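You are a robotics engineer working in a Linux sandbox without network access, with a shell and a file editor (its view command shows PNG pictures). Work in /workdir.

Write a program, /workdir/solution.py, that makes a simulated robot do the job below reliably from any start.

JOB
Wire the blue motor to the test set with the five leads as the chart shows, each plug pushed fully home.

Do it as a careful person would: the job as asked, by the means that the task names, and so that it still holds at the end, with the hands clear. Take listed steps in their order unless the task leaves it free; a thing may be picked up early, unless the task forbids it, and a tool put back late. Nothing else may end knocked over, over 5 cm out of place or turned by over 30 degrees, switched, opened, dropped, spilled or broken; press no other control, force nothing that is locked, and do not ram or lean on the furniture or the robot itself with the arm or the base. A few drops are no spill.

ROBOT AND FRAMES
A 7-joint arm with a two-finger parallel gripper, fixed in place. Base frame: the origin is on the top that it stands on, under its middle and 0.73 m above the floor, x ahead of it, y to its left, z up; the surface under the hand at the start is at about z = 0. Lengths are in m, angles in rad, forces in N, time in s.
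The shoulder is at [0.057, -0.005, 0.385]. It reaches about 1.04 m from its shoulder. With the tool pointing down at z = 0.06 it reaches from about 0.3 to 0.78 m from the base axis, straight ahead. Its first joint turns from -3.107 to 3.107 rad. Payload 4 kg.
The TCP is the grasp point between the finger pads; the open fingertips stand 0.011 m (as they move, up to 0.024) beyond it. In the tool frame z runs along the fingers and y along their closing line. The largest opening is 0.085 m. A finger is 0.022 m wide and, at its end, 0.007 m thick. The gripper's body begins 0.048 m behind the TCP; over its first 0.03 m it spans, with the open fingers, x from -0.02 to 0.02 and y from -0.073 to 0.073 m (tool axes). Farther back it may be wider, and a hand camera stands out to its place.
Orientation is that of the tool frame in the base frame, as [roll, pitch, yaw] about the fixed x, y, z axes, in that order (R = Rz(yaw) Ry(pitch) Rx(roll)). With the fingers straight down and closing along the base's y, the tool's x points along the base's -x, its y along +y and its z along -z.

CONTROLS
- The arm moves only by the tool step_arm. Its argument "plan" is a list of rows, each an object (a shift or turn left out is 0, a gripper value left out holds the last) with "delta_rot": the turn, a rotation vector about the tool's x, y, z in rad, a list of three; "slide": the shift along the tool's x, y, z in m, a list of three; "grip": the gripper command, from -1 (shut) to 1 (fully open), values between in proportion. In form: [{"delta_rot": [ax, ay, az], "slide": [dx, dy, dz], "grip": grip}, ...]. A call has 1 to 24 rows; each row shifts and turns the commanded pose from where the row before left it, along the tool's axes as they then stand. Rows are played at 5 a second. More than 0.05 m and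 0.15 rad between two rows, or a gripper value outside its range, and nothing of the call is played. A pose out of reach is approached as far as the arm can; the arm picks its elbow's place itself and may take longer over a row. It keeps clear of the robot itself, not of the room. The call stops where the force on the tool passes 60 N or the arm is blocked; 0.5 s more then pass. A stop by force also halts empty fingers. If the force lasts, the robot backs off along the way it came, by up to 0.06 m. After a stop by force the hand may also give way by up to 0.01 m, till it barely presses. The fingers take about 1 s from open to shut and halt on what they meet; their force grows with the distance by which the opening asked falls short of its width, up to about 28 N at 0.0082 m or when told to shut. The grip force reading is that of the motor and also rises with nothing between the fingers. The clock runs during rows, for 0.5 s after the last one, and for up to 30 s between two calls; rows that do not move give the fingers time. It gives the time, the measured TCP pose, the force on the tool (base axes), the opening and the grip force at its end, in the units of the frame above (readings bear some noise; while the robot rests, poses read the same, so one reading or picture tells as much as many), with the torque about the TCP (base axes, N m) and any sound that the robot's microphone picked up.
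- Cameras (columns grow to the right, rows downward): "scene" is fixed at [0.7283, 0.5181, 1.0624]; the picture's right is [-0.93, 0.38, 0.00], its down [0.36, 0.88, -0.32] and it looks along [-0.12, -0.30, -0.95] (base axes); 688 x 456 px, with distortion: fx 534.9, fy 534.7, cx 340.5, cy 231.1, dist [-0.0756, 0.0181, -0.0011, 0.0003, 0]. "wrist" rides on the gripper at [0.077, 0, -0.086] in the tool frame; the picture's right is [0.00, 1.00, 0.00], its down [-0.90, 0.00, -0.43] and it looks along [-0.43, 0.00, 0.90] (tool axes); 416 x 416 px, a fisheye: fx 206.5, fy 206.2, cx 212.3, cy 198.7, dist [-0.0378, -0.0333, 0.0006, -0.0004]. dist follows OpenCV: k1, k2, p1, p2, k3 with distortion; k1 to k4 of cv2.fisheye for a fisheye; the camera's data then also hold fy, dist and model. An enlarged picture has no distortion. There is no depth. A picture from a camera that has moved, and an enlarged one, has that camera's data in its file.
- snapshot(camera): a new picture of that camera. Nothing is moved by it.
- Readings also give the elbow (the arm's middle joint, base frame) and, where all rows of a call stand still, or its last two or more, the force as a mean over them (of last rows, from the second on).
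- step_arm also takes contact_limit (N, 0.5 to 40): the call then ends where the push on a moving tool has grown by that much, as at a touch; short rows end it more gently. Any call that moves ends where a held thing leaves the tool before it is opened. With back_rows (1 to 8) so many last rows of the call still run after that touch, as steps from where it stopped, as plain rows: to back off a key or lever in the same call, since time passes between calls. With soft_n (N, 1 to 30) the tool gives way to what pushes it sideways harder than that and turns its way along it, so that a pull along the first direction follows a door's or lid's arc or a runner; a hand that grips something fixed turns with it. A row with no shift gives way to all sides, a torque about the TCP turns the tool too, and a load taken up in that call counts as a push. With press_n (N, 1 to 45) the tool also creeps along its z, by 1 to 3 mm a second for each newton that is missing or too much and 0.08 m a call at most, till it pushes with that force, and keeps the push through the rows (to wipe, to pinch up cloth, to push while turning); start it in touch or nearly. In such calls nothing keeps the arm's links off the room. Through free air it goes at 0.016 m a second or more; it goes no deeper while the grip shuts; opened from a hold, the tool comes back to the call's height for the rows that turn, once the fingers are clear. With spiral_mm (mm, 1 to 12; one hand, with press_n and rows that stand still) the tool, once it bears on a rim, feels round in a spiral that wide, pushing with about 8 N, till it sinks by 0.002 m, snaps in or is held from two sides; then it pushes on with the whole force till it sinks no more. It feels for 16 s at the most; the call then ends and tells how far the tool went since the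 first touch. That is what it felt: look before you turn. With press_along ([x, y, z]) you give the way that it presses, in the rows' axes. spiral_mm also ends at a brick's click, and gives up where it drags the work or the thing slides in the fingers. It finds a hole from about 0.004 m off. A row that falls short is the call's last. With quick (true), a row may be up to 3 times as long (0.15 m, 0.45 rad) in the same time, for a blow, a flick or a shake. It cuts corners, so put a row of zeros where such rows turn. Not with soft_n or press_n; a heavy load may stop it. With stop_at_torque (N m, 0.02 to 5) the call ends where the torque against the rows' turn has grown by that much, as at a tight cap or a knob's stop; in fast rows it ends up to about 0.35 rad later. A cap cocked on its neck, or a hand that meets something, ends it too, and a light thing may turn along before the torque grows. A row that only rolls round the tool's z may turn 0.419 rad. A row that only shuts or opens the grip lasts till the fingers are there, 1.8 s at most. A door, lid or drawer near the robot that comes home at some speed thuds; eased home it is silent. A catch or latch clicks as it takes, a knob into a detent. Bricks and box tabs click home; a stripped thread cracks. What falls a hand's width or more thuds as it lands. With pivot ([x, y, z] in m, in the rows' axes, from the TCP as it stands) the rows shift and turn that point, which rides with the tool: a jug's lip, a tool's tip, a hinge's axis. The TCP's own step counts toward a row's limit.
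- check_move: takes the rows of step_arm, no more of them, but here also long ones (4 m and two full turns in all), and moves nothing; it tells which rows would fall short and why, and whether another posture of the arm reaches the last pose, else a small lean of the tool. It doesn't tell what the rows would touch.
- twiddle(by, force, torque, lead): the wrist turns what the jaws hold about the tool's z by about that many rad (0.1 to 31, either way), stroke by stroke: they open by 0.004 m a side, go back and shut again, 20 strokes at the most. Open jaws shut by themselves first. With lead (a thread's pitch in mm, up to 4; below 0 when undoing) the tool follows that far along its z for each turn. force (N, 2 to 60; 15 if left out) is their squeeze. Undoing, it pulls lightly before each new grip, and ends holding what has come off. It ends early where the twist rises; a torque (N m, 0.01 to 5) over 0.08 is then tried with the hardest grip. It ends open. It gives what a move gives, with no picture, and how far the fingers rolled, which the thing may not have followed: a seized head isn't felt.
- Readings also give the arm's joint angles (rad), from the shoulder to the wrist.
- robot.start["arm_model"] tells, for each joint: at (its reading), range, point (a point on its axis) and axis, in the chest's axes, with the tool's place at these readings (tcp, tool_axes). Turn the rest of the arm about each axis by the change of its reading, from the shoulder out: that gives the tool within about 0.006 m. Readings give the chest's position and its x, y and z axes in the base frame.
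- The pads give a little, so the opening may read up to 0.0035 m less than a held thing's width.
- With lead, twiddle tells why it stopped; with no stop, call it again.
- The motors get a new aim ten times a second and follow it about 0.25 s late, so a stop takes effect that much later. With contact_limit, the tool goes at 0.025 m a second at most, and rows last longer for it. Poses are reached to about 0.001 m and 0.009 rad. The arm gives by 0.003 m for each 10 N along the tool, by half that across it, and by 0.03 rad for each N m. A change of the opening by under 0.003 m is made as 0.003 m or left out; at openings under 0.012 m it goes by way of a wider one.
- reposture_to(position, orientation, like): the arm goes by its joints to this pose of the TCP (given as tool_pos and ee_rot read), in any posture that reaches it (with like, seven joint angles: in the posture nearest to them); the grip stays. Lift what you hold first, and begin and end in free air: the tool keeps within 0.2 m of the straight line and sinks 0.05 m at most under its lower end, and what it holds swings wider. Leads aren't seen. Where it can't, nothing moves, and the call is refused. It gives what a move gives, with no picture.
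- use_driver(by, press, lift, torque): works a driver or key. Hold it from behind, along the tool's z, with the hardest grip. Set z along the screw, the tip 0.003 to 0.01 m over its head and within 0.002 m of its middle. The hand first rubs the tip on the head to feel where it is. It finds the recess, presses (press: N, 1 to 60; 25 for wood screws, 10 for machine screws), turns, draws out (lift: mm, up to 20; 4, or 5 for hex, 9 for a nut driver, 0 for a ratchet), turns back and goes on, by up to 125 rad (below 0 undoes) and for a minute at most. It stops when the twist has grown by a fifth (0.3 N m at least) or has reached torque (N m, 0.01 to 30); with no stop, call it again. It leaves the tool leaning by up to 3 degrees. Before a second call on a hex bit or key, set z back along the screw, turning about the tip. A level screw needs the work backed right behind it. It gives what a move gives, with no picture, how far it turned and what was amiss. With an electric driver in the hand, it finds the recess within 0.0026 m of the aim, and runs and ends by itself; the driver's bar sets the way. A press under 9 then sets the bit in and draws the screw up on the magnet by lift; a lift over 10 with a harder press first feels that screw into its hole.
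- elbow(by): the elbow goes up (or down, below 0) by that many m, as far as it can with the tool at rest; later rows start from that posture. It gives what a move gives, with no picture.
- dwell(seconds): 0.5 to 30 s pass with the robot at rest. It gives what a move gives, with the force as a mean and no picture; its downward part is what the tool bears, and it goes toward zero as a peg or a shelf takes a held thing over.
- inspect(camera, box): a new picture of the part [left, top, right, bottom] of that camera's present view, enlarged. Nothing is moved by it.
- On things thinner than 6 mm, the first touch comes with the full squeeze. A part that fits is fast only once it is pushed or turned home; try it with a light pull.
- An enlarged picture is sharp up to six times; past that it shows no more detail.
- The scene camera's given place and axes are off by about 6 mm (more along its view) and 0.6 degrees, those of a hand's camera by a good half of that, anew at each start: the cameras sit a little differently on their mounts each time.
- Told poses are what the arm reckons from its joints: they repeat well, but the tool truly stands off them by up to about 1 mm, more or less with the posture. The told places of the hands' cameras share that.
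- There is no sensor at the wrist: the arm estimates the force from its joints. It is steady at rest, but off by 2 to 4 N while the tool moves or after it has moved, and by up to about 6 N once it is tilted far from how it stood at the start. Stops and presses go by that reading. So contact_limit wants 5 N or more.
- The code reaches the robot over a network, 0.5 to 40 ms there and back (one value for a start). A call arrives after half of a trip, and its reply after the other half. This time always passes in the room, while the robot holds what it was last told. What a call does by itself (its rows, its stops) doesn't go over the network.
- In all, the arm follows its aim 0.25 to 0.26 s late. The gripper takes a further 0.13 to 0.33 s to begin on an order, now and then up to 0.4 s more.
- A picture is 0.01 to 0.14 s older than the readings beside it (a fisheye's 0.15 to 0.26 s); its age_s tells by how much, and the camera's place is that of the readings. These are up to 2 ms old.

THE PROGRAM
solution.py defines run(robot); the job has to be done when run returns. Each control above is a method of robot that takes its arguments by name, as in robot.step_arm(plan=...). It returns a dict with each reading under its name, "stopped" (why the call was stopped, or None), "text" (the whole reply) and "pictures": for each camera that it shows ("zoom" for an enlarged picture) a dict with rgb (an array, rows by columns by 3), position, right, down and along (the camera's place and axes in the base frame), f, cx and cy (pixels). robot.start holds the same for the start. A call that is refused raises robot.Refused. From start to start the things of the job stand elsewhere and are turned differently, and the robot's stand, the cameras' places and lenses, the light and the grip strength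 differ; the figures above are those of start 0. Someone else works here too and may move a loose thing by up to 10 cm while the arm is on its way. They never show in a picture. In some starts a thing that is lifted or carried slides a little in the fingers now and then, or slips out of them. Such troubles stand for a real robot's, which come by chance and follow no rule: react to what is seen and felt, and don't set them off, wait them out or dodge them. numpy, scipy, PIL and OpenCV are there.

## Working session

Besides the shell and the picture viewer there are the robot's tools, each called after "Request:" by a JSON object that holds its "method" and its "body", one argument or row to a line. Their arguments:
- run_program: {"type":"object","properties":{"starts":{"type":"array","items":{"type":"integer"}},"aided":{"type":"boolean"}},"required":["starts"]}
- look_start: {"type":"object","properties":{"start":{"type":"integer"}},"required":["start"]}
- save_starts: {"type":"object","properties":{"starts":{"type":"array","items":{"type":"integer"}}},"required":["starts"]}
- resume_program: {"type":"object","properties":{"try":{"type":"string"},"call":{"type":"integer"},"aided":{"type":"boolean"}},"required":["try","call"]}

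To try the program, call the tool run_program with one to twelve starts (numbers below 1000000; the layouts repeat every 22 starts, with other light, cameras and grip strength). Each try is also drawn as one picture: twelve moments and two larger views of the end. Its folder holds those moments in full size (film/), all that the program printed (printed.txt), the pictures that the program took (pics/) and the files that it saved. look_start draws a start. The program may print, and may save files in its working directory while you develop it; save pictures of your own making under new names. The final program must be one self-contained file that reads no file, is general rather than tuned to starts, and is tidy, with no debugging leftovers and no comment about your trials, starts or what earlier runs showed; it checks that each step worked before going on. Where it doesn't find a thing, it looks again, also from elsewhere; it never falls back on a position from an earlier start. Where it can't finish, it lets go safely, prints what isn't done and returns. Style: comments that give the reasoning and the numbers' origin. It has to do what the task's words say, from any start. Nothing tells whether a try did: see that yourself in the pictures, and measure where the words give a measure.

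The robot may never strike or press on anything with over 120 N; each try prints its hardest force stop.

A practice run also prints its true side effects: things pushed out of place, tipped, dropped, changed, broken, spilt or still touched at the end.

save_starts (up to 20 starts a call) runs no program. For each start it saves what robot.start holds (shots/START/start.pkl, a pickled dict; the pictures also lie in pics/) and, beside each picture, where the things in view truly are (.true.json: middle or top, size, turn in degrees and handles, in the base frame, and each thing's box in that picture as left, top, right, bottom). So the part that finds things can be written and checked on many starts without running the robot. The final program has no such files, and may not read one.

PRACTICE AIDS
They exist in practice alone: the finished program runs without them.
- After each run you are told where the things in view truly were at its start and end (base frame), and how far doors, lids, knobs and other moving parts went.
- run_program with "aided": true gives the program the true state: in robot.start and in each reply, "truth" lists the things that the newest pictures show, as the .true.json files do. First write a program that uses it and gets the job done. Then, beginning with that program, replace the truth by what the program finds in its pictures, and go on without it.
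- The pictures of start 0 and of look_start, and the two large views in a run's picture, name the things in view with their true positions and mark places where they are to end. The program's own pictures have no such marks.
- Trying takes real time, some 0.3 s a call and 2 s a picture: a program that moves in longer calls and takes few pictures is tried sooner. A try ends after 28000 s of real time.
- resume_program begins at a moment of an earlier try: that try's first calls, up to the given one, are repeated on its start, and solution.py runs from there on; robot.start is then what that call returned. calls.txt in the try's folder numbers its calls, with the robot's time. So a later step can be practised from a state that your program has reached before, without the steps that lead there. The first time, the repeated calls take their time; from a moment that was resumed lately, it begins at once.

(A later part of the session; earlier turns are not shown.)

View /workdir/v/m.png

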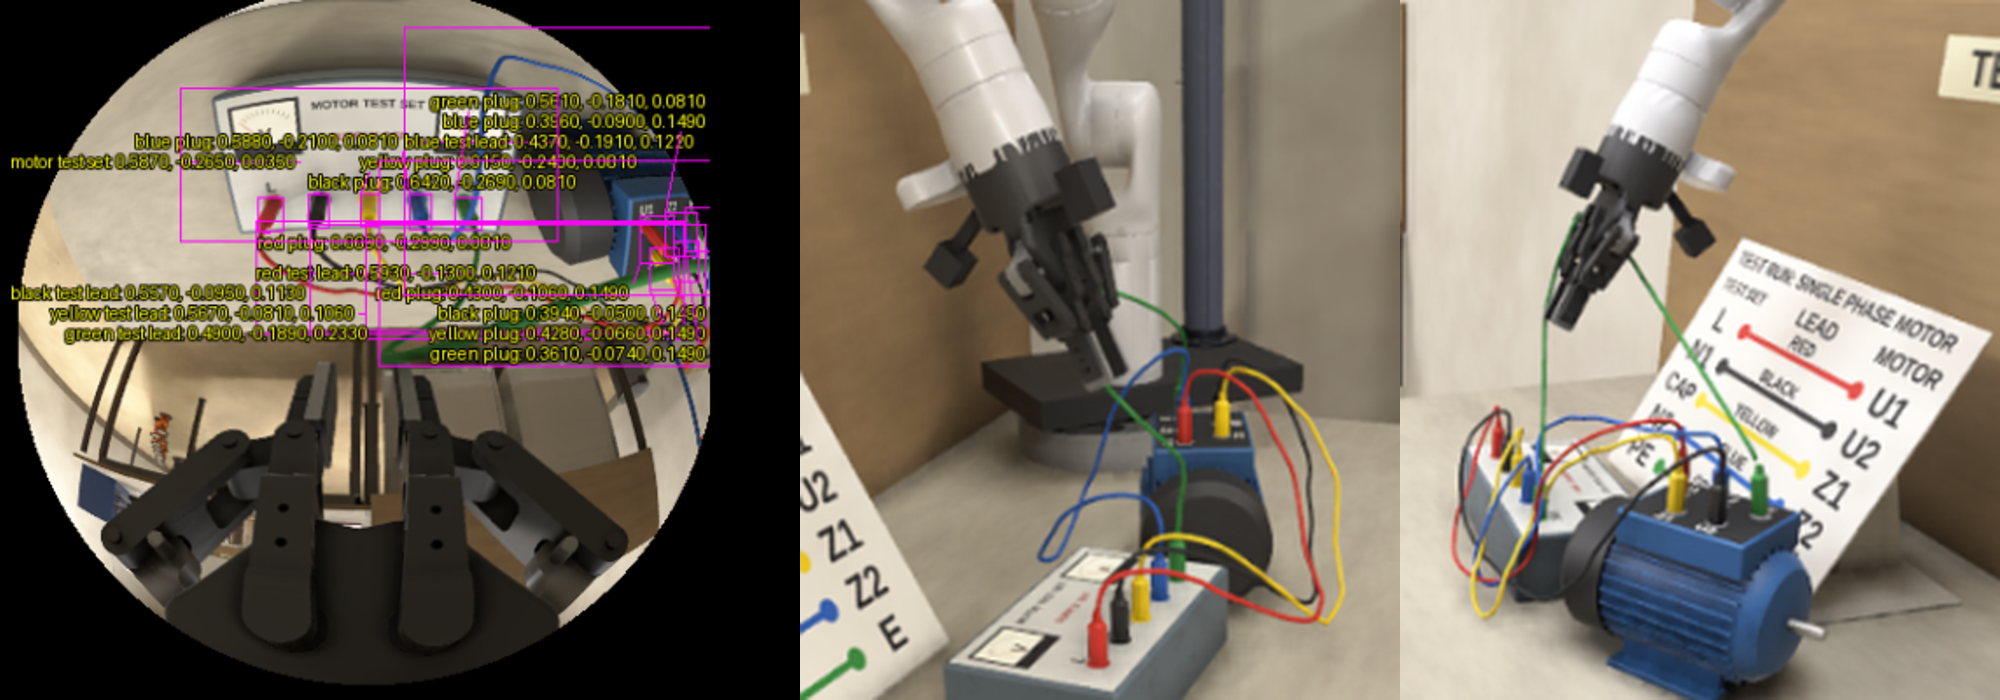

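```bash
cd /workdir; cmp solution.py final_v4.py && echo same; wc -l solution.py; ls; ls src
```

```text
same
2092 solution.py
__pycache__
build.sh
close_eval.py
coll.py
dbg.sh
dev.py
drape_eval.py
drape_eval2.py
drape_set.py
ed.py
ev.sh
exp.py
exp_main.py
fake.py
final.sh
final_v2.py
final_v3.py
final_v4.py
hand.py
held_eval.py
held_set.py
hts.py
ins.py
inview.py
jumps.py
lay.py
lib.py
mont.py
ortho.py
ov.py
pics
pics.py
pics2.py
pin2.py
pin_eval.py
plan_test.py
rear.pkl
rear.py
rec.py
regrips.pkl
res.py
rough.py
rp.py
runs
scanp.py
scanq.py
scanr.py
scans.py
scant.py
sh.py
shots
shots.py
show.py
sol.py
sol13.py
sol_v3.py
solution.py
spots.pkl
spots.py
spots2.py
spots3.py
src
src_ctx13
src_ctx14
src_ctx15
src_ctx17
src_ctx18
src_ctx7
src_ctx8
start0
stub.sh
sub.py
summ.py
sw.py
t.py
t124.py
t2.py
t3.py
t4.py
t5.py
t6.py
t7.py
t8.py
t9.py
tops.py
tq.py
tr.py
trap.py
trap_peel.py
trap_push.py
trap_shovel.py
trap_sling.py
trap_walk.py
v
x13
zs.py
a_base.py
b_see.py
c_plugs.py
d_job.py
e_job.py
f_job.py
```

```bash
cd /workdir; cat exp.py | head -120; echo ------; cat res.py; echo -----; cat stub.sh; echo ----; cat final.sh; echo ---; cat build.sh
```

```text
from sol import *
from rec import *
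import glob,json
np.set_printoptions(precision=4,suppress=True,linewidth=200)
def shot(c,centre,half=.25):
    p=Picture(c.robot.start['pictures']['scene'],np.eye(4))
    px=p.project(centre+np.array([(x,y,z) for x in(-half,half) for y in(-half*.56,half*.56) for z in(0,half*.4)]))
    lo=np.maximum(px.min(0),0);hi=np.minimum(px.max(0),(687,455))
    c.robot.inspect(camera='scene',box=np.r_[lo,hi].astype(int).tolist())
class W(Job):
    def debug(s,tag,*a):
        a=list(a)
        if tag=='shot': return shot(s,s.test_set.pose[:3,3]*(1,1,0)+s.bench[:3,1]*.07)
        if tag=='shot2': return shot(s,s.motor.pose[:3,3]+s.bench[:3,1]*.05,.15)
        if tag=='prop': return out('DBG prop',a[0])
        if len(a)>1 and getattr(a[-1],'shape',0)==(4,4):
            if tag=='over': d=(inverse(a[-2])@a[-1])[:3,3]
            else: d=a[-1][:3,3]-a[-2][:3,3]
            a[-2:]=[np.round(d*1000,1)]
        if a and isinstance(a[0],dict): a[0]=[round(float(v),3) for v in a[0].values()]
        out('DBG',tag,*a)
        if tag=='=====' and s.robot.n>s.cut: raise Cut()
    cut=2200
class Cut(Exception): pass
def resumed(rb,run,n,cls=W):
    rb.start=pickle.load(open(f'/workdir/runs/{run}/start.pkl','rb'));now=rb.last;rb.n=n
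    pickle.dump(rb.start,open('start.pkl','wb'))
    f=[f for f in sorted(glob.glob(f'/workdir/runs/{run}/rec/*.pkl')) if int(f[-8:-4])>n][0];st=pickle.load(open(f,'rb'))['state']
    c=cls(rb);c.arm.reading=now;c.mount=st['mount'];c.motor.pose=st['motor'];c.test_set.pose=st['test_set'];c.motor.wired,c.test_set.wired=st['wired'];c.set_bench(st['bench']);rb.job=c
    return c
def run(robot):
    rb=Rec(robot);c=None
    try:
        if robot.start['time_s']>0:
            import res;res.go(rb)
        else:
            c=W(rb);rb.job=c
            c.work()
    except Cut: pass
    finally:
        c=rb.job;out('DBG ===== END',len(c.motor.wired)+len(c.test_set.wired),'t',rb.last['time_s'],'real',round(time.time()-rb.t0))
------
from exp import *
def go(rb):
    c=resumed(rb,'062_start52',678);arm=c.arm
    p0=lying_plug(0,0,0);meant=inverse(FINE_GRIPS[0].pose(p0))@p0
    best=min(((apart(c.run_in(c.motor,seat)[-1],arm.pose)[1],lean,seat) for lean,seat in c.seats(c.motor,'U1',meant)),key=lambda t:t[0])
    carry=c.run_in(c.motor,best[2]);c.carry=lambda way:None
    c.trouble_in(c.wire,'red',c.motor,'U1',meant,best[1],carry)
    c.check_sockets(c.motor);c.rise()
-----
#!/bin/bash
cd /workdir; ./build.sh; printf "import sys\nsys.path.insert(0,'/workdir')\nfrom exp import run\n" > solution.py
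----
#!/bin/bash
# the program without its development hooks
cd /workdir; ./build.sh
python - <<'PY'
import re
s=open('sol.py').read()
s=s.replace("\n    def debug(self, *a):\n        pass\n","")
s=re.sub(r"(?m)^ *self\.debug\(.*\n","",s)
assert 'debug' not in s
compile(s,'solution.py','exec')
open('solution.py','w').write(s)
print(len(s.splitlines()),'lines')
PY
---
#!/bin/bash
cd /workdir; cat src/[a-z]_*.py > sol.py
```

```bash
cd /workdir; cat src/f_job.py
```

```text
# ---------------------------------------------------------------- a lead that runs under a device

# In the motor's frame: where its shaft is gripped, and what it tips over when that is raised:
# the rear edge of its feet and then, from 5.4 degrees on, the rim of its fan cover.
SHAFT, TOE, HEEL = np.array([(-0.105, 0, -0.0785), (0.052, 0, -0.138), (0.105, 0, -0.133)])
OFF_SHAFT = frame((0, 0, -0.028))
TOE_PITCH = rad(5.4)
HIGH_PITCH = rad(16)    # the feet clear a cable by 0.005 m
LOW_PITCH = rad(7.5)    # they just clear the bench, and the fan cover leans less toward the test set
SWING = rad(48)         # takes all of the front foot behind the line of the motor's axis, or nearly


def about(point, vector):
    return frame(point) @ frame(rotation=turn(vector)) @ frame(-point)


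def tipped(pitch, swing):
    """The motor's motion, in its own frame, as its shaft is raised and swung toward the back."""
    on_toes = about(TOE, (0, min(pitch, TOE_PITCH), 0))
    heel, more = apply(on_toes, HEEL), max(0.0, pitch - TOE_PITCH)
    # On its rim it can roll; rolled back till the far foot touches, the near one is twice as high.
    rolled = frame((0, (HEEL - SHAFT)[2] * more, 0)) @ about(SHAFT, (more, 0, 0))
    return about(heel, UP * swing) @ about(heel, (0, more, 0)) @ on_toes @ rolled


class Job(Wiring):
    def pinned(self):
        """The colour of a lead that runs between the motor's feet, where no plug can pass; or None."""
        for plug in self.overlook(*self.lookouts(self.motor)[0]):
            pieces = list(self.overview.cable(plug))
            u, v, _ = apply(inverse(self.motor.pose), (pieces[-1][1] if pieces else plug).pose[:3, 3])
            # A cable that goes round the feet keeps 0.05 m or more from the motor's axis.
            if -0.125 < u < 0 and abs(v) < 0.04:
                return plug.colour
        return None

    def lifts(self, swing, top):
        """Ways to tip the motor to the pitch `top` and set it down turned by the swing, or else by most of it.

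        Each is the turn and the tool's poses.  The motor is too heavy to lift, but its shaft
        end weighs 22 N.  The hand comes from the front, so that one finger lies under the
        shaft, and leans over the motor, away from the robot's stand.
        """
        others = STAND + self.backdrop + self.test_set.boxes() + self.test_set.plug_boxes() + [BENCH]
        # The stand's box is 0.008 m too large; some of that is kept in hand for the way back.
        room = -0.005 if swing > 0 else -0.008
        # Roll toward the front, lean, and the shaft's depth between the pads; all clear the terminal box.
        for part, (roll, lean, depth) in itertools.product((1.0, 0.9, 0.8, 0.7), ((55, 10, 0.02), (52, 10, 0.016))):
            rotation = turn([-rad(roll), 0, 0]) @ hand_rotation(np.pi, rad(lean))
            grip = frame(SHAFT - rotation @ (0, 0, TIP_Z - depth), rotation)
            pitches = [0, TOE_PITCH / 2, *np.linspace(TOE_PITCH, top, 3)]
            stages = [*((pitch, 0) for pitch in pitches), *((top, turned) for turned in np.linspace(0, part * swing, 4)),
                      *((pitch, part * swing) for pitch in pitches[-2::-1])]
            way = [self.motor.pose @ tipped(*stage) @ grip for stage in stages]
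            # Aloft the hand leans farther over the motor, or the wrist would pass too near to the shoulder.
            leaning = frame(rotation=rotation.T @ turn([0, rad(18), 0]) @ rotation)
            first, last = way[0] @ OFF_SHAFT, way[-1] @ OFF_SHAFT
            way = [aloft(first @ leaning), first, *way, last, aloft(last @ leaning)]
            if hand_clearance(others, in_steps(way[0], way, step=0.015), 0.013).min() > room:
                yield way, part * swing

    def swing_motor(self, swing, pitch):
        """Raise the motor by its shaft, turn it about its fan cover, and see where it stands."""
        arm = self.arm
        self.rise()
        arm.open_to(0.028)
        lift = next((lift for lift in self.lifts(swing, pitch) if arm.travel(lift[0], self.obstacles() + [BENCH])), None)
        if not lift:
            raise Trouble("the motor's shaft is out of reach")
        (above, before, grip, *way, _, beyond), turned = lift
        self.debug("lift", np.degrees(turned).round(), np.degrees(np.arccos(-grip[2, 2])).round())
        arm.move([before])
        if arm.attempt([grip], step=0.005, contact_limit=10):
            arm.open_to(0)
            # The arm sags by 0.012 m under the load, so each stage is aimed from where the last ended.
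            for pose in way:
                if arm.gap > 0.008:     # the shaft is 0.012 m thick
                    arm.attempt([pose], step=0.005, angle=0.03)
                    self.debug("stage", np.round((arm.pose[:3, 3] - pose[:3, 3]) * 1000).astype(int), np.round(arm.force).astype(int), arm.gap, arm.reading["stopped"] or "")
            self.debug("set down", arm.force.tolist(), arm.gap)
            arm.open_to(0.028)
            self.motor.pose, above = self.motor.pose @ tipped(0, turned), beyond
            self.test_set.may_have_moved = True     # the fan cover can brush it
        arm.attempt([arm.pose @ OFF_SHAFT, above], step=0.015)
        self.find_again(self.motor)

    def turn_motor(self, yaw, pitch):
        """Turn the motor till its axis has that bearing."""
        for _ in range(3):
            swing = wrap(yaw - bearing(self.motor.pose[:3, 0]))
            self.debug("=====", "turn", np.degrees(swing).round(), self.motor.pose[:3, 3].round(4))
            if abs(swing) < rad(7):
                return
            self.trouble_in(self.swing_motor, swing, pitch)

    def free_lead(self):
        """If the motor stands over a lead: turn it off that, wire the lead, and turn it back."""
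        colour, yaw = self.pinned(), bearing(self.motor.pose[:3, 0])
        if colour:
            self.turn_motor(yaw + SWING, HIGH_PITCH)
            self.wire_lead(colour)
            self.turn_motor(yaw, LOW_PITCH)

    def footing(self):
        return flat_frame(*self.test_set.pose[:2, 3], 0.0, bearing(self.test_set.pose[:3, 0]))

    def shove(self, *shifts):
        """Move the arm's aim through the shifts.  Against a load the tool lags it by 0.001 m for each N."""
        self.arm.attempt([shifted(self.arm.pose, shift) for shift in shifts], step=0.004)
        self.debug("shove", (self.arm.pose[:3, 3] * 1000).round().astype(int), self.arm.force.round().astype(int), (self.arm.reading["stopped"] or "")[:30])

    @contextlib.contextmanager
    def at_wall(self, u, side, lean):
        """Have the shut fingertips high on the test set's front (side 1) or rear (-1) wall."""
        arm, footing = self.arm, self.footing()
        # Tilted into line with the forearm, the hand spares the weak joints of the wrist.
        rotation = turn([-lean, 0, 0]) @ turn([0, -rad(25), 0]) @ hand_rotation(np.pi / 2, 0)
        tip = rotation @ (-side * PAD_HALF, 0, TIP_Z)
        off, on, beyond = (footing @ frame((u, side * v, 0.053) - tip, rotation) for v in (0.082, 0.07, 0.02))
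        self.rise()
        arm.open_to(0)
        if not arm.travel([aloft(off), off, beyond], self.obstacles() + [BENCH]):
            raise Trouble("the test set's wall is out of reach")
        arm.move([off])
        unloaded = arm.force
        arm.attempt([on], step=0.004)
        yield unloaded
        # The lag has to be taken back before the fingers come off the wall.
        outward, end = side * footing[:3, 1], arm.pose[:3, 3]
        for _ in range(6):
            if (arm.pose[:3, 3] - end) @ outward < 0.006:
                self.shove(0.012 * outward - 0.002 * UP)

    def heave_set(self):
        """Slide the test set 0.04 m back with its front raised, so that a cable under it stays behind.

        It is too large to grip and weighs 60 N.  But a finger that rises as it pushes takes 18 N of
        that by friction, which tips it onto its rear edge.  The chart stands 0.07 m behind it.
        """
        along, front = self.footing()[:3, :2].T
        # The leaning hand gives toward the motor, so it aims a little the other way.
        with self.at_wall(0.014, 1, rad(15)) as unloaded:
            wall = self.arm.pose[:3, 3]
            # The finger holds only under nearly the 29 N that slide the tipped set.
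            for _ in range(4):
                lack = 28 - (self.arm.force - unloaded) @ front
                if lack > 2 and (wall - self.arm.pose[:3, 3]) @ front < 0.008:
                    self.shove(-front * 0.0007 * lack)
            self.shove(*(back * (0.2 * along - front) + up * UP for back, up in ((0.003, 0.007), (0.015, 0.019), (0.038, 0.021))))
            self.debug("shot")

    def return_set(self, home):
        """Push the test set forward from behind; a cable under it goes along."""
        offset = inverse(home) @ self.footing()
        # A push at u turns it by about u / 0.008 rad for each metre.
        u = np.clip(0.008 * bearing(offset[:3, 0]) / min(offset[1, 3], -0.005), -0.09, 0.09)
        # It may leap by 0.01 m as it breaks free, so the aim is short.
        shift = apply(home, (u, -0.075, 0)) - apply(self.footing(), (u, -0.07, 0))
        way = shift / np.linalg.norm(shift)
        with self.at_wall(u, -1, 0.0):
            goal = self.arm.pose[:3, 3] + shift
            for _ in range(10):
                left = (goal - self.arm.pose[:3, 3]) @ way
                if left > 0.003:
                    self.shove(min(left, 0.014) * way + 0.001 * UP)

    def walk_set(self):
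        """If the test set stands on a lead: walk it off that, to and fro, and leave it where it stood."""
        home, height = self.footing(), self.test_set.pose[2, 3]
        # A cable under it raises its middle by 0.003 m, and that is measured to 0.001 m.
        if height < SET_HEIGHT + 0.0018:
            return
        heaves = 6
        for _ in range(20):
            ends = apply(inverse(home) @ self.footing(), [(-0.12, 0, 0), (0.12, 0, 0)])
            self.debug("=====", "set", (ends[:, :2] * 1000).round().astype(int).tolist(), (self.test_set.pose[2, 3] * 1000).round(1))
            if ends[:, 1].min() < -0.018:
                self.trouble_in(self.return_set, home)
            elif heaves:
                # Once it has sunk by half of that, no more than a corner is left on the cable.
                heaves = 0 if self.test_set.pose[2, 3] < height - 0.0016 else heaves - 1
                self.trouble_in(self.heave_set)
            else:
                return
            self.trouble_in(self.find_again, self.test_set)

    def unwired(self):
        return [f"{colour} lead to {socket} of the {device.name}" for colour, sockets in CHART.items()
                for device, socket in zip((self.test_set, self.motor), sockets) if socket not in device.wired]

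    def work(self):
        if all(self.trouble_in(self.survey) for _ in range(3)):
            return
        self.walk_set()
        for _ in range(2):
            self.trouble_in(self.free_lead)
            # Lead by lead: a cable that is fast at both ends can't be swept away by the next.
            for colour in CHART:
                self.wire_lead(colour)
            for device in self.devices:
                self.trouble_in(self.check_sockets, device)
            if not self.unwired():
                break
        self.rise()


def run(robot):
    job = Job(robot)
    try:
        job.work()
    except robot.Refused as refusal:
        print("The robot refused a call:", refusal)
        with contextlib.suppress(robot.Refused):
            job.recover()
    for connection in job.unwired():
        print("Not done:", connection)
```

```bash
cd /workdir; cat src/a_base.py; cat rec.py
```

```text
"""Wire the blue motor to the test set with the five leads.

The plugs lie flat but go in upright.  Each is therefore gripped with the hand
leaning back over its cable; a quarter turn later the plug hangs pin down, with
the hand leaning behind the sockets and the cable falling away to the front.
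Everything is found with the wrist camera, whose mount is first measured on the
socket rings.  Poses are 4 x 4 matrices; lengths are in m, angles in rad.
"""
import contextlib
import functools
import itertools

import cv2
import numpy as np
from scipy.optimize import least_squares
from scipy.spatial.transform import Rotation

rad = np.radians
UP = np.array([0.0, 0.0, 1.0])

# The chart: lead colour -> (test set socket, motor socket).  The order suits the motor:
# the hand leans over its back row and toward the test set, so the front row (U2, Z1)
# comes first, and each row is filled from the shaft's side.
CHART = {"black": ("N1", "U2"), "yellow": ("CAP", "Z1"), "green": ("PE", "E"),
         "blue": ("N2", "Z2"), "red": ("L", "U1")}

# Device frames sit in the middle of the socket panel: u (x) along the socket rows,
# v (y) toward the front, z up.  Sizes were measured in enlarged pictures.
MOTOR_SOCKETS = {"U1": (0.038, -0.018), "Z2": (0.0, -0.018), "E": (-0.038, -0.018),
                 "Z1": (0.019, 0.018), "U2": (-0.019, 0.018)}
SET_SOCKETS = {"L": (0.08, 0.037), "N1": (0.04, 0.037), "CAP": (0.0, 0.037),
               "N2": (-0.04, 0.037), "PE": (-0.08, 0.037)}
MOTOR_HEIGHT, SET_HEIGHT = 0.138, 0.070
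RING_RADIUS = 0.0085

# A plug's frame sits on the front face of its eight-sided body, z along the pin.
PLUG_RADIUS, BODY, TAPER, PIN = 0.0065, 0.0296, 0.01, 0.017
CABLE_LENGTH, CABLE_RADIUS = 0.58, 0.002

# Tool frame: the camera is on its +x side.  Nearly shut, the pads end 0.024 m
# beyond the TCP; they are 0.022 m wide and 0.007 m thick there.
TIP_Z, PAD_HALF, PAD_THICK = 0.024, 0.011, 0.007
CAMERA_AT = np.array([0.077, 0.0, -0.086])
FULL_GAP = 0.085
# Angle between tool and pin.  At 42 degrees the hand clears the table by 0.04 m at
# the pick-up, and the camera clears the panel by as much at the socket.
SLANT = rad(42)


class Trouble(Exception):
    """A step didn't work; the caller looks again and makes a new attempt."""


class OutOfReach(Trouble):
    """A plug is hidden or hemmed in, so the same attempt would only fail again."""


# ---------------------------------------------------------------- geometry

def turn(vector):
    return Rotation.from_rotvec(vector).as_matrix()


def rotvec(matrix):
    return Rotation.from_matrix(matrix).as_rotvec()


def frame(position=(0, 0, 0), rotation=np.eye(3)):
    pose = np.eye(4)
    pose[:3, :3], pose[:3, 3] = rotation, position
    return pose


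def flat_frame(x, y, z, yaw):
    return frame((x, y, z), turn(UP * yaw))


def nudge(change):
    """The small motion given by three shifts and a rotation vector."""
    return frame(change[:3], turn(change[3:]))


def inverse(pose):
    return frame(-pose[:3, :3].T @ pose[:3, 3], pose[:3, :3].T)


def apply(pose, points):
    return np.asarray(points, float) @ pose[:3, :3].T + pose[:3, 3]


def shifted(pose, shift):
    return frame(pose[:3, 3] + shift, pose[:3, :3])


def raised_to(pose, z):
    return shifted(pose, UP * max(0.0, z - pose[2, 3]))


def blend(a, b, part):
    between = turn(part * rotvec(a[:3, :3].T @ b[:3, :3]))
    return frame(a[:3, 3] + part * (b[:3, 3] - a[:3, 3]), a[:3, :3] @ between)


def apart(a, b):
    """Distance and angle between two poses."""
    return np.linalg.norm(b[:3, 3] - a[:3, 3]), np.linalg.norm(rotvec(a[:3, :3].T @ b[:3, :3]))


def in_steps(start, way, step=0.04, angle=0.13):
    """The poses after `start` on straight lines through `way`."""
    poses = []
    for a, b in zip([start] + list(way), way):
        distance, swing = apart(a, b)
        count = int(max(1, np.ceil(distance / step), np.ceil(swing / angle)))
        poses += [blend(a, b, (i + 1) / count) for i in range(count)]
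    return poses


def bearing(vector):
    return np.arctan2(vector[1], vector[0])


def wrap(angle):
    return (angle + np.pi) % (2 * np.pi) - np.pi


def hand_rotation(side, tilt):
    """Fingers down with the camera toward the bearing `side`, then tilted that way."""
    return turn(UP * side) @ np.diag([1.0, -1.0, -1.0]) @ turn([0, tilt, 0])


def lying_plug(x, y, yaw, z=PLUG_RADIUS):
    """A plug flat on the bench, with its x up and its pin toward the bearing `yaw`."""
    return frame((x, y, z), hand_rotation(yaw, np.pi / 2))


# ---------------------------------------------------------------- what the hand can hit

@functools.lru_cache(maxsize=None)
def hand_points(gap):
    """Points on the hand's outline, 0.01 m apart or less, in the tool frame."""
    inner = gap / 2
    # Blocks as (x from, x to, y from, y to, z from, z to), mirrored in y; taken from
    # side and front views of the hand.
    blocks = [(-PAD_HALF, PAD_HALF, inner, inner + PAD_THICK, 0.014, TIP_Z),
              (-PAD_HALF, PAD_HALF, inner, inner + 0.013, -0.015, 0.014),
              (-0.015, 0.015, inner, inner + 0.034, -0.030, -0.015),
              (-0.015, 0.015, inner, 0.050 + inner / 2, -0.048, -0.030),
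              (-0.016, 0.016, 0.0, 0.065 + inner / 5, -0.085, -0.048),
              (-0.021, 0.021, 0.0, 0.043, -0.103, -0.060),
              (-0.055, -0.032, 0.0, 0.022, -0.127, -0.084),     # box opposite the camera
              (0.063, 0.099, 0.0, 0.014, -0.120, -0.084),       # camera
              (0.035, 0.079, 0.0, 0.047, -0.167, -0.139)]       # vision module
    points = []
    for block in blocks:
        axes = [np.linspace(a, b, int(np.ceil((b - a) / 0.01)) + 1)
                for a, b in zip(block[::2], block[1::2])]
        grid = np.array(list(itertools.product(*axes)))
        on_face = np.isclose(grid, block[::2]) | np.isclose(grid, block[1::2])
        points += [grid[on_face.sum(1) >= 2] * (1, side, 1) for side in (1, -1)]
    around = np.linspace(0, 2 * np.pi, 16, endpoint=False)
    points += [np.c_[0.039 * np.cos(around), 0.039 * np.sin(around), np.full(16, z)]
               for z in np.arange(-0.103, -0.26, -0.015)]
    return np.vstack(points)


class Box:
    def __init__(self, pose, low, high):
        low, high = np.array(low, float), np.array(high, float)
        self.pose = pose @ frame((low + high) / 2)
        self.half = (high - low) / 2

    def distance(self, points):
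        out = np.abs((points - self.pose[:3, 3]) @ self.pose[:3, :3]) - self.half
        return np.linalg.norm(np.maximum(out, 0), axis=-1) + np.minimum(out.max(-1), 0)

    def corners(self):
        return apply(self.pose, self.half * list(itertools.product((-1, 1), repeat=3)))


def finger_boxes(pose, gap):
    """Boxes that hold all that the camera sees of the hand; opening draws the tips back."""
    tip = TIP_Z + 0.002 - 0.013 * (gap / FULL_GAP) ** 2
    blocks = [((-0.013, gap / 2 - 0.002, -0.02), (0.013, gap / 2 + 0.015, tip)),
              ((-0.02, gap / 2 - 0.012, -0.09), (0.02, 0.08, tip - 0.036)),
              ((-0.03, 0.0, -0.12), (0.03, 0.08, -0.045))]
    return [Box(pose @ frame(rotation=turn(UP * half)), low, high) for low, high in blocks for half in (0, np.pi)]


def clearance(boxes, points):
    return np.min([box.distance(points) for box in boxes], axis=0)


def hand_clearance(boxes, poses, gap):
    """For each tool pose, the least distance from the hand to the boxes."""
    poses = np.asarray(poses)
    points = hand_points(round(gap, 3)) @ poses[:, :3, :3].transpose(0, 2, 1) + poses[:, None, :3, 3]
    return clearance(boxes, points).min(1)


# The robot's own stand (plate and pole) is fixed in the base frame.
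STAND = [Box(frame(), (-0.10, -0.135, 0.0), (0.135, 0.225, 0.105)),
         Box(frame(), (-0.085, 0.135, 0.1), (-0.025, 0.195, 1.2))]
BENCH = Box(frame(), (-2, -2, -1), (2, 2, 0))
CABLE_ZONE = Box(frame(), (-2, -2, -1), (2, 2, 0.215))     # seated cables arch up to here


class Device:
    """The motor or the test set: its pose, its sockets and which of them are wired."""

    def __init__(self, name, height, sockets, solids):
        self.name, self.height, self.sockets, self.solids = name, height, sockets, solids
        self.pose = None
        self.wired = {}
        self.may_have_moved = False

    def socket(self, name):
        return self.pose @ frame((*self.sockets[name], 0))

    def free_sockets(self):
        return [name for name in self.sockets if name not in self.wired]

    def boxes(self):
        return [Box(self.pose, low, high) for low, high in self.solids]

    def plug_boxes(self):
        """Seated plugs with their tapers; the cables above them give way."""
        return [Box(self.socket(name), (-half, -half, 0), (half, half, top))
                for name in self.wired for half, top in ((PLUG_RADIUS, BODY), (0.004, BODY + TAPER + 0.004))]


def new_motor():
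    return Device("motor", MOTOR_HEIGHT, MOTOR_SOCKETS, [
        ((-0.058, -0.045, -0.04), (0.058, 0.045, 0.0)),           # terminal box
        ((-0.085, -0.058, -0.112), (0.113, 0.058, -0.045)),       # the round body: its waist,
        ((-0.085, -0.042, -0.138), (0.113, 0.042, -0.02)),        # its top and belly
        ((-0.054, -0.062, -0.138), (0.054, 0.062, -0.128)),       # feet
        ((-0.114, -0.007, -0.086), (-0.08, 0.007, -0.071))])      # shaft


def new_test_set():
    return Device("test set", SET_HEIGHT, SET_SOCKETS, [((-0.12, -0.07, -0.07), (0.12, 0.07, 0.0))])


# ---------------------------------------------------------------- the arm

class ArmModel:
    """Kinematics for many postures at once, to foresee where straight moves lead."""

    def __init__(self, start):
        model, chest = start["arm_model"], np.array(start["chest position"])
        self.at = np.array(model["at"])
        self.low, self.high = np.array(model["range"]).T
        self.points = np.array(model["point"]) + chest
        self.axes = np.array(model["axis"]) / np.linalg.norm(model["axis"], axis=1)[:, None]
        self.tool = frame(np.array(model["tcp"]) + chest,
                          Rotation.from_matrix(np.array(model["tool_axes"]).T).as_matrix())

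    def forward(self, q):
        """Tool position and rotation, and each joint's point and axis."""
        rotation, shift = np.tile(np.eye(3), (len(q), 1, 1)), np.zeros((len(q), 3))
        points, axes = [], []
        for point, axis, angle in zip(self.points, self.axes, (q - self.at).T):
            points.append(rotation @ point + shift)
            axes.append(rotation @ axis)
            rotation = rotation @ turn(angle[:, None] * axis)
            shift = points[-1] - rotation @ point
        return (rotation @ self.tool[:3, 3] + shift, rotation @ self.tool[:3, :3],
                np.stack(points, 1), np.stack(axes, 1))

    def solve(self, q, pose, rounds):
        """Least joint motion to the pose, as the robot does it; also tells who got there."""
        for _ in range(rounds):
            position, rotation, points, axes = self.forward(q)
            # Angles count as the arc that they make at 0.3 m, the length of the hand.
            error = np.c_[pose[:3, 3] - position, 0.3 * rotvec(pose[:3, :3] @ rotation.transpose(0, 2, 1))]
            jacobian = np.concatenate([np.cross(axes, position[:, None] - points), 0.3 * axes], 2)
            normal = jacobian.transpose(0, 2, 1) @ jacobian + 2e-4 * np.eye(6)
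            step = (jacobian @ np.linalg.solve(normal, error[..., None]))[..., 0]
            step *= 0.4 / np.maximum(0.4, np.abs(step).max(1, keepdims=True))
            q = np.clip(q + step, self.low, self.high)
        return q, np.linalg.norm(error, axis=1) < 0.002

    def room(self, q, boxes):
        """Clearance of the links (0.05 m thick), and margin to the joints' ends."""
        points = self.forward(q)[2]
        # Upper arm, forearm and the first half of the wrist; the rest counts as hand.
        links = np.stack([points[:, a] + part * length * (points[:, b] - points[:, a])
                          for a, b, length in ((2, 3, 1), (3, 5, 1), (5, 6, 0.5)) for part in (0.25, 0.5, 0.75, 1)], 1)
        # Singular postures count as ends, too: a straight elbow, and a straight wrist that would
        # have to bend across its hinge.  From there the arm may go on in either of two ways.
        margin = np.minimum.reduce([np.minimum(q - self.low, self.high - q).min(1), 0.7 * (np.abs(q[:, 3]) - 0.2),
                                    0.35 * np.hypot(np.cos(q[:, 4]), np.sin(q[:, 5]))])
        return clearance(boxes, links).min(1) - 0.05, margin

    def follow(self, q, poses, boxes):
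        """Postures at the end of the poses, and each run's merit (-inf where it fails)."""
        q, merit = q.copy(), np.full(len(q), np.inf)
        for pose in poses:
            alive = np.flatnonzero(merit > -np.inf)
            if not len(alive):
                break
            ahead, there = self.solve(q[alive], pose, 4)
            free, margin = self.room(ahead, boxes)
            # Where a joint has to leap, the real arm may go another way.
            leap = np.abs(ahead - q[alive]).max(1)
            good = there & (free > 0.012) & (margin > 0.06) & (leap < 0.55)
            here = np.minimum.reduce([free / 0.08, margin / 0.35, (0.6 - leap) / 0.3, np.ones(len(alive))])
            merit[alive] = np.minimum(merit[alive], np.where(good, here, -np.inf))
            q[alive] = ahead
        return q, merit

    def postures(self, pose):
        """A spread of postures for the pose: elbow swung either way, wrist flipped or not."""
        toward = bearing(pose[:3, 3] - 0.3 * pose[:3, 2])
        seeds = np.array([(toward + 0.55 * swing, 0.8, swing, 1.5, roll, bend, spin)
                          for swing in (-1.2, -0.6, 0.0, 0.6, 1.2) for roll in (-2.2, 0.0, 2.2)
                          for bend in (-1.0, 1.0) for spin in (-2.0, 0.0, 2.0)])
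        q, there = self.solve(seeds, pose, 25)
        return q[there & (q[:, 1] > -0.3)]


class Arm:
    """The robot's controls in terms of poses."""

    def __init__(self, robot):
        self.robot = robot
        self.reading = robot.start
        self.model = ArmModel(robot.start)
        self.wall = None
        self.sounds = ""        # all that was heard since someone cleared it

    @property
    def pose(self):
        return frame(self.reading["tool_pos"], Rotation.from_euler("xyz", self.reading["ee_rot"]).as_matrix())

    @property
    def joints(self):
        return np.array([self.reading["joint angles"]])

    @property
    def gap(self):
        return self.reading["finger_gap"]

    @property
    def force(self):
        return np.array(self.reading["contact_force"])

    @staticmethod
    def rows(poses):
        steps = [inverse(a) @ b for a, b in zip(poses, poses[1:])]
        return [{"slide": step[:3, 3].tolist(), "delta_rot": rotvec(step[:3, :3]).tolist()} for step in steps]

    def play(self, rows, **options):
        """Play rows; False if the call was stopped."""
        self.reading = self.robot.step_arm(plan=rows, **options)
        self.sounds += "".join(line for line in self.reading["text"].splitlines() if line.startswith("heard"))
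        return not self.reading["stopped"]

    def wall_room(self, poses):
        """The links' least distance from the wall, from here through the poses."""
        if self.wall is None:
            return np.inf
        postures = [self.joints]
        for pose in poses:
            postures.append(self.model.solve(postures[-1], pose, 3)[0])
        return self.model.room(np.vstack(postures[1:]), [self.wall])[0].min()

    def attempt(self, way, step=0.04, angle=0.13, **options):
        """Go through the poses on straight lines; False if the arm was stopped on the way."""
        poses = in_steps(self.pose, way, step, angle)
        rows = self.rows([self.pose] + poses)
        while rows:
            # The arm picks its elbow's place itself, and the model foresees that (to 0.03 m)
            # only for some 0.2 m.  So it goes in parts, and the elbow is raised off the wall.
            count = min(24, round(0.2 / step))
            if self.wall_room(poses[:count]) < 0.0:
                with contextlib.suppress(self.robot.Refused):
                    self.reading = self.robot.elbow(by=0.15)
                if self.wall_room(poses[:count]) < min(-0.02, self.wall_room([self.pose]) - 0.002):
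                    return False
            if not self.play(rows[:count], **options):
                return False
            rows, poses = rows[count:], poses[count:]
        return True

    def move(self, way, **options):
        if not self.attempt(way, **options):
            raise Trouble(f"the arm stopped: {self.reading['stopped'] or 'its elbow is at the wall'}")
        distance, angle = apart(self.pose, way[-1])
        if distance > 0.008 or angle > 0.05:
            raise Trouble("the arm fell short")

    def settle_at(self, pose, within=0.0006):
        """Move, then take out what joint friction leaves (about 0.001 m)."""
        for _ in range(4):
            self.move([pose], step=0.02)
            if apart(self.pose, pose)[0] < within:
                break

    def reaches(self, way):
        """The robot's own verdict on a way from here; it knows its body better than the model."""
        return not self.robot.check_move(plan=self.rows([self.pose] + list(way))[:24]).get("would fall short")

    def open_to(self, gap):
        self.play([{"grip": 2 * gap / FULL_GAP - 1}])

    def rest(self, seconds=0.5):
        self.reading = self.robot.dwell(seconds=seconds)

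    def swing(self, path):
        """Go by joints through the postures, in stages too short for the robot to take another way."""
        here = self.joints[0]
        for joints, following in zip(path, [*path[1:], np.inf]):
            if np.abs(following - here).max() > 0.9:
                here = joints
                position, rotation = (part[0] for part in self.model.forward(joints[None])[:2])
                try:
                    self.reading = self.robot.reposture_to(
                        position=position.tolist(), orientation=Rotation.from_matrix(rotation).as_euler("xyz").tolist(),
                        like=joints.tolist())
                except self.robot.Refused:
                    return False
                if self.reading["stopped"]:
                    raise Trouble(f"the arm stopped: {self.reading['stopped']}")
        return True

    def swing_path(self, goal, boxes):
        """Postures from here to the goal that keep off everything, or None."""
        parts = np.linspace(0, 1, 25)[1:, None]
        # An arm that starts too near to something must still be able to leave.
        least = min(0.01, self.model.room(self.joints, boxes)[0][0] - 0.003)
        for lift in (0.0, 0.3, 0.6):        # of the shoulder, half way
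            path = self.joints + parts * (goal - self.joints) - lift * np.sin(np.pi * parts) * np.eye(7)[1]
            poses = [frame(*pose) for pose in zip(*self.model.forward(path)[:2])]
            if (self.model.room(path, boxes)[0].min() > least
                    and hand_clearance(boxes + [CABLE_ZONE], poses, self.gap).min() > 0.012):
                return path
        return None

    def best_merit(self, way, boxes):
        return self.model.follow(self.model.postures(way[0]), in_steps(way[0], way), boxes)[1].max(initial=-np.inf)

    def travel(self, way, boxes, least=0.0):
        """Go to way[0] in a posture that does all the rest with the `least` merit; False if there is none."""
        model, rest, there = self.model, in_steps(way[0], way), in_steps(self.pose, way[:1])
        straight, merit = model.follow(self.joints, there, boxes)
        if (merit[0] > 0.3 and model.follow(straight, rest, boxes)[1][0] > max(least, 0.6)
                and hand_clearance(boxes, there, self.gap).min() > 0.01 and self.reaches(way)):
            self.move(way[:1])
            if model.follow(self.joints, rest, boxes)[1][0] > max(least, 0.3):
                return True
        q = np.vstack([straight, model.postures(way[0])])
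        merit = model.follow(q, rest, boxes)[1]
        if merit.max() <= least:
            return False
        # Among equals: the elbow high, and little way to go.
        liking = merit + 0.5 * model.forward(q)[2][:, 3, 2] - 0.03 * np.abs(q - self.joints).sum(1)
        paths = (self.swing_path(q[i], boxes) for i in np.argsort(-liking)[:15] if merit[i] > least)
        for path in itertools.islice((path for path in paths if path is not None), 3):
            if self.swing(path) and self.reaches(way):
                self.move(way[:1])
                return True
        return False
"""Development only: a robot proxy that records calls, pictures and truth."""
import pickle, time, numpy as np, cv2, traceback, sys, os
KNOWN=('time_s','tool_pos','ee_rot','contact_force','wrist_torque','finger_gap','gripper_force','joint angles','elbow','chest position','chest axes',"joints allow a turn about the tool's z of",'mean force')
def out(*a):
    with open('log.txt','a') as f: print(*a,file=f)
class Rec:
    def __init__(s,robot,n0=0):
        s._r=robot;s.start=robot.start;s.Refused=robot.Refused;s.n=n0;s.last=robot.start;s.t0=time.time()
        os.makedirs('rec',exist_ok=True)
        pickle.dump(robot.start,open('start.pkl','wb'))
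        s.truth=robot.start.get('truth');s.job=None
    def __getattr__(s,name):
        f=getattr(s._r,name)
        def call(**k):
            s.n+=1
            who='/'.join(fr.name for fr in traceback.extract_stack()[:-1] if fr.filename.endswith('sol.py'))[-60:]
            try: r=f(**k)
            except s.Refused as e:
                out(s.n,name,'REFUSED',e,who);raise
            if r.get('truth'): s.truth=r['truth']
            if 'tool_pos' in r:
                s.last=r
                extra=[l[:80] for l in r['text'].split('\n') if l.split(':')[0] not in KNOWN]
                if name=='reposture_to': extra.append('like '+str(np.round(np.subtract(r['joint angles'],k['like']),2).tolist()))
                extra=[e for e in extra if not e.startswith(('hardest press','stops so far','mean force'))]
                out(s.n,name[:4],'t',r['time_s'],'p',r['tool_pos'],'F',r['contact_force'],'gap',r['finger_gap'],'q',np.round(r['joint angles'],1).tolist(),who.split('/',0)[0][-34:],extra or '')
            elif name=='check_move':
                if 'would fall short' in r['text']: out(s.n,'check',r['text'][:170],who[-30:])
            for cam,pic in r.get('pictures',{}).items():
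                st={}
                if s.job is not None:
                    st=dict(mount=s.job.mount,motor=s.job.motor.pose,test_set=s.job.test_set.pose,wired=(dict(s.job.motor.wired),dict(s.job.test_set.wired)),bench=s.job.bench)
                pickle.dump(dict(pic=pic,last={a:b for a,b in s.last.items() if a not in('pictures','truth')},truth=r.get('truth'),who=who,state=st),open(f'rec/{s.n:04d}.pkl','wb'))
                out(s.n,'pic',cam,'f',pic['f'],who[-40:])
            return r
        return call
```

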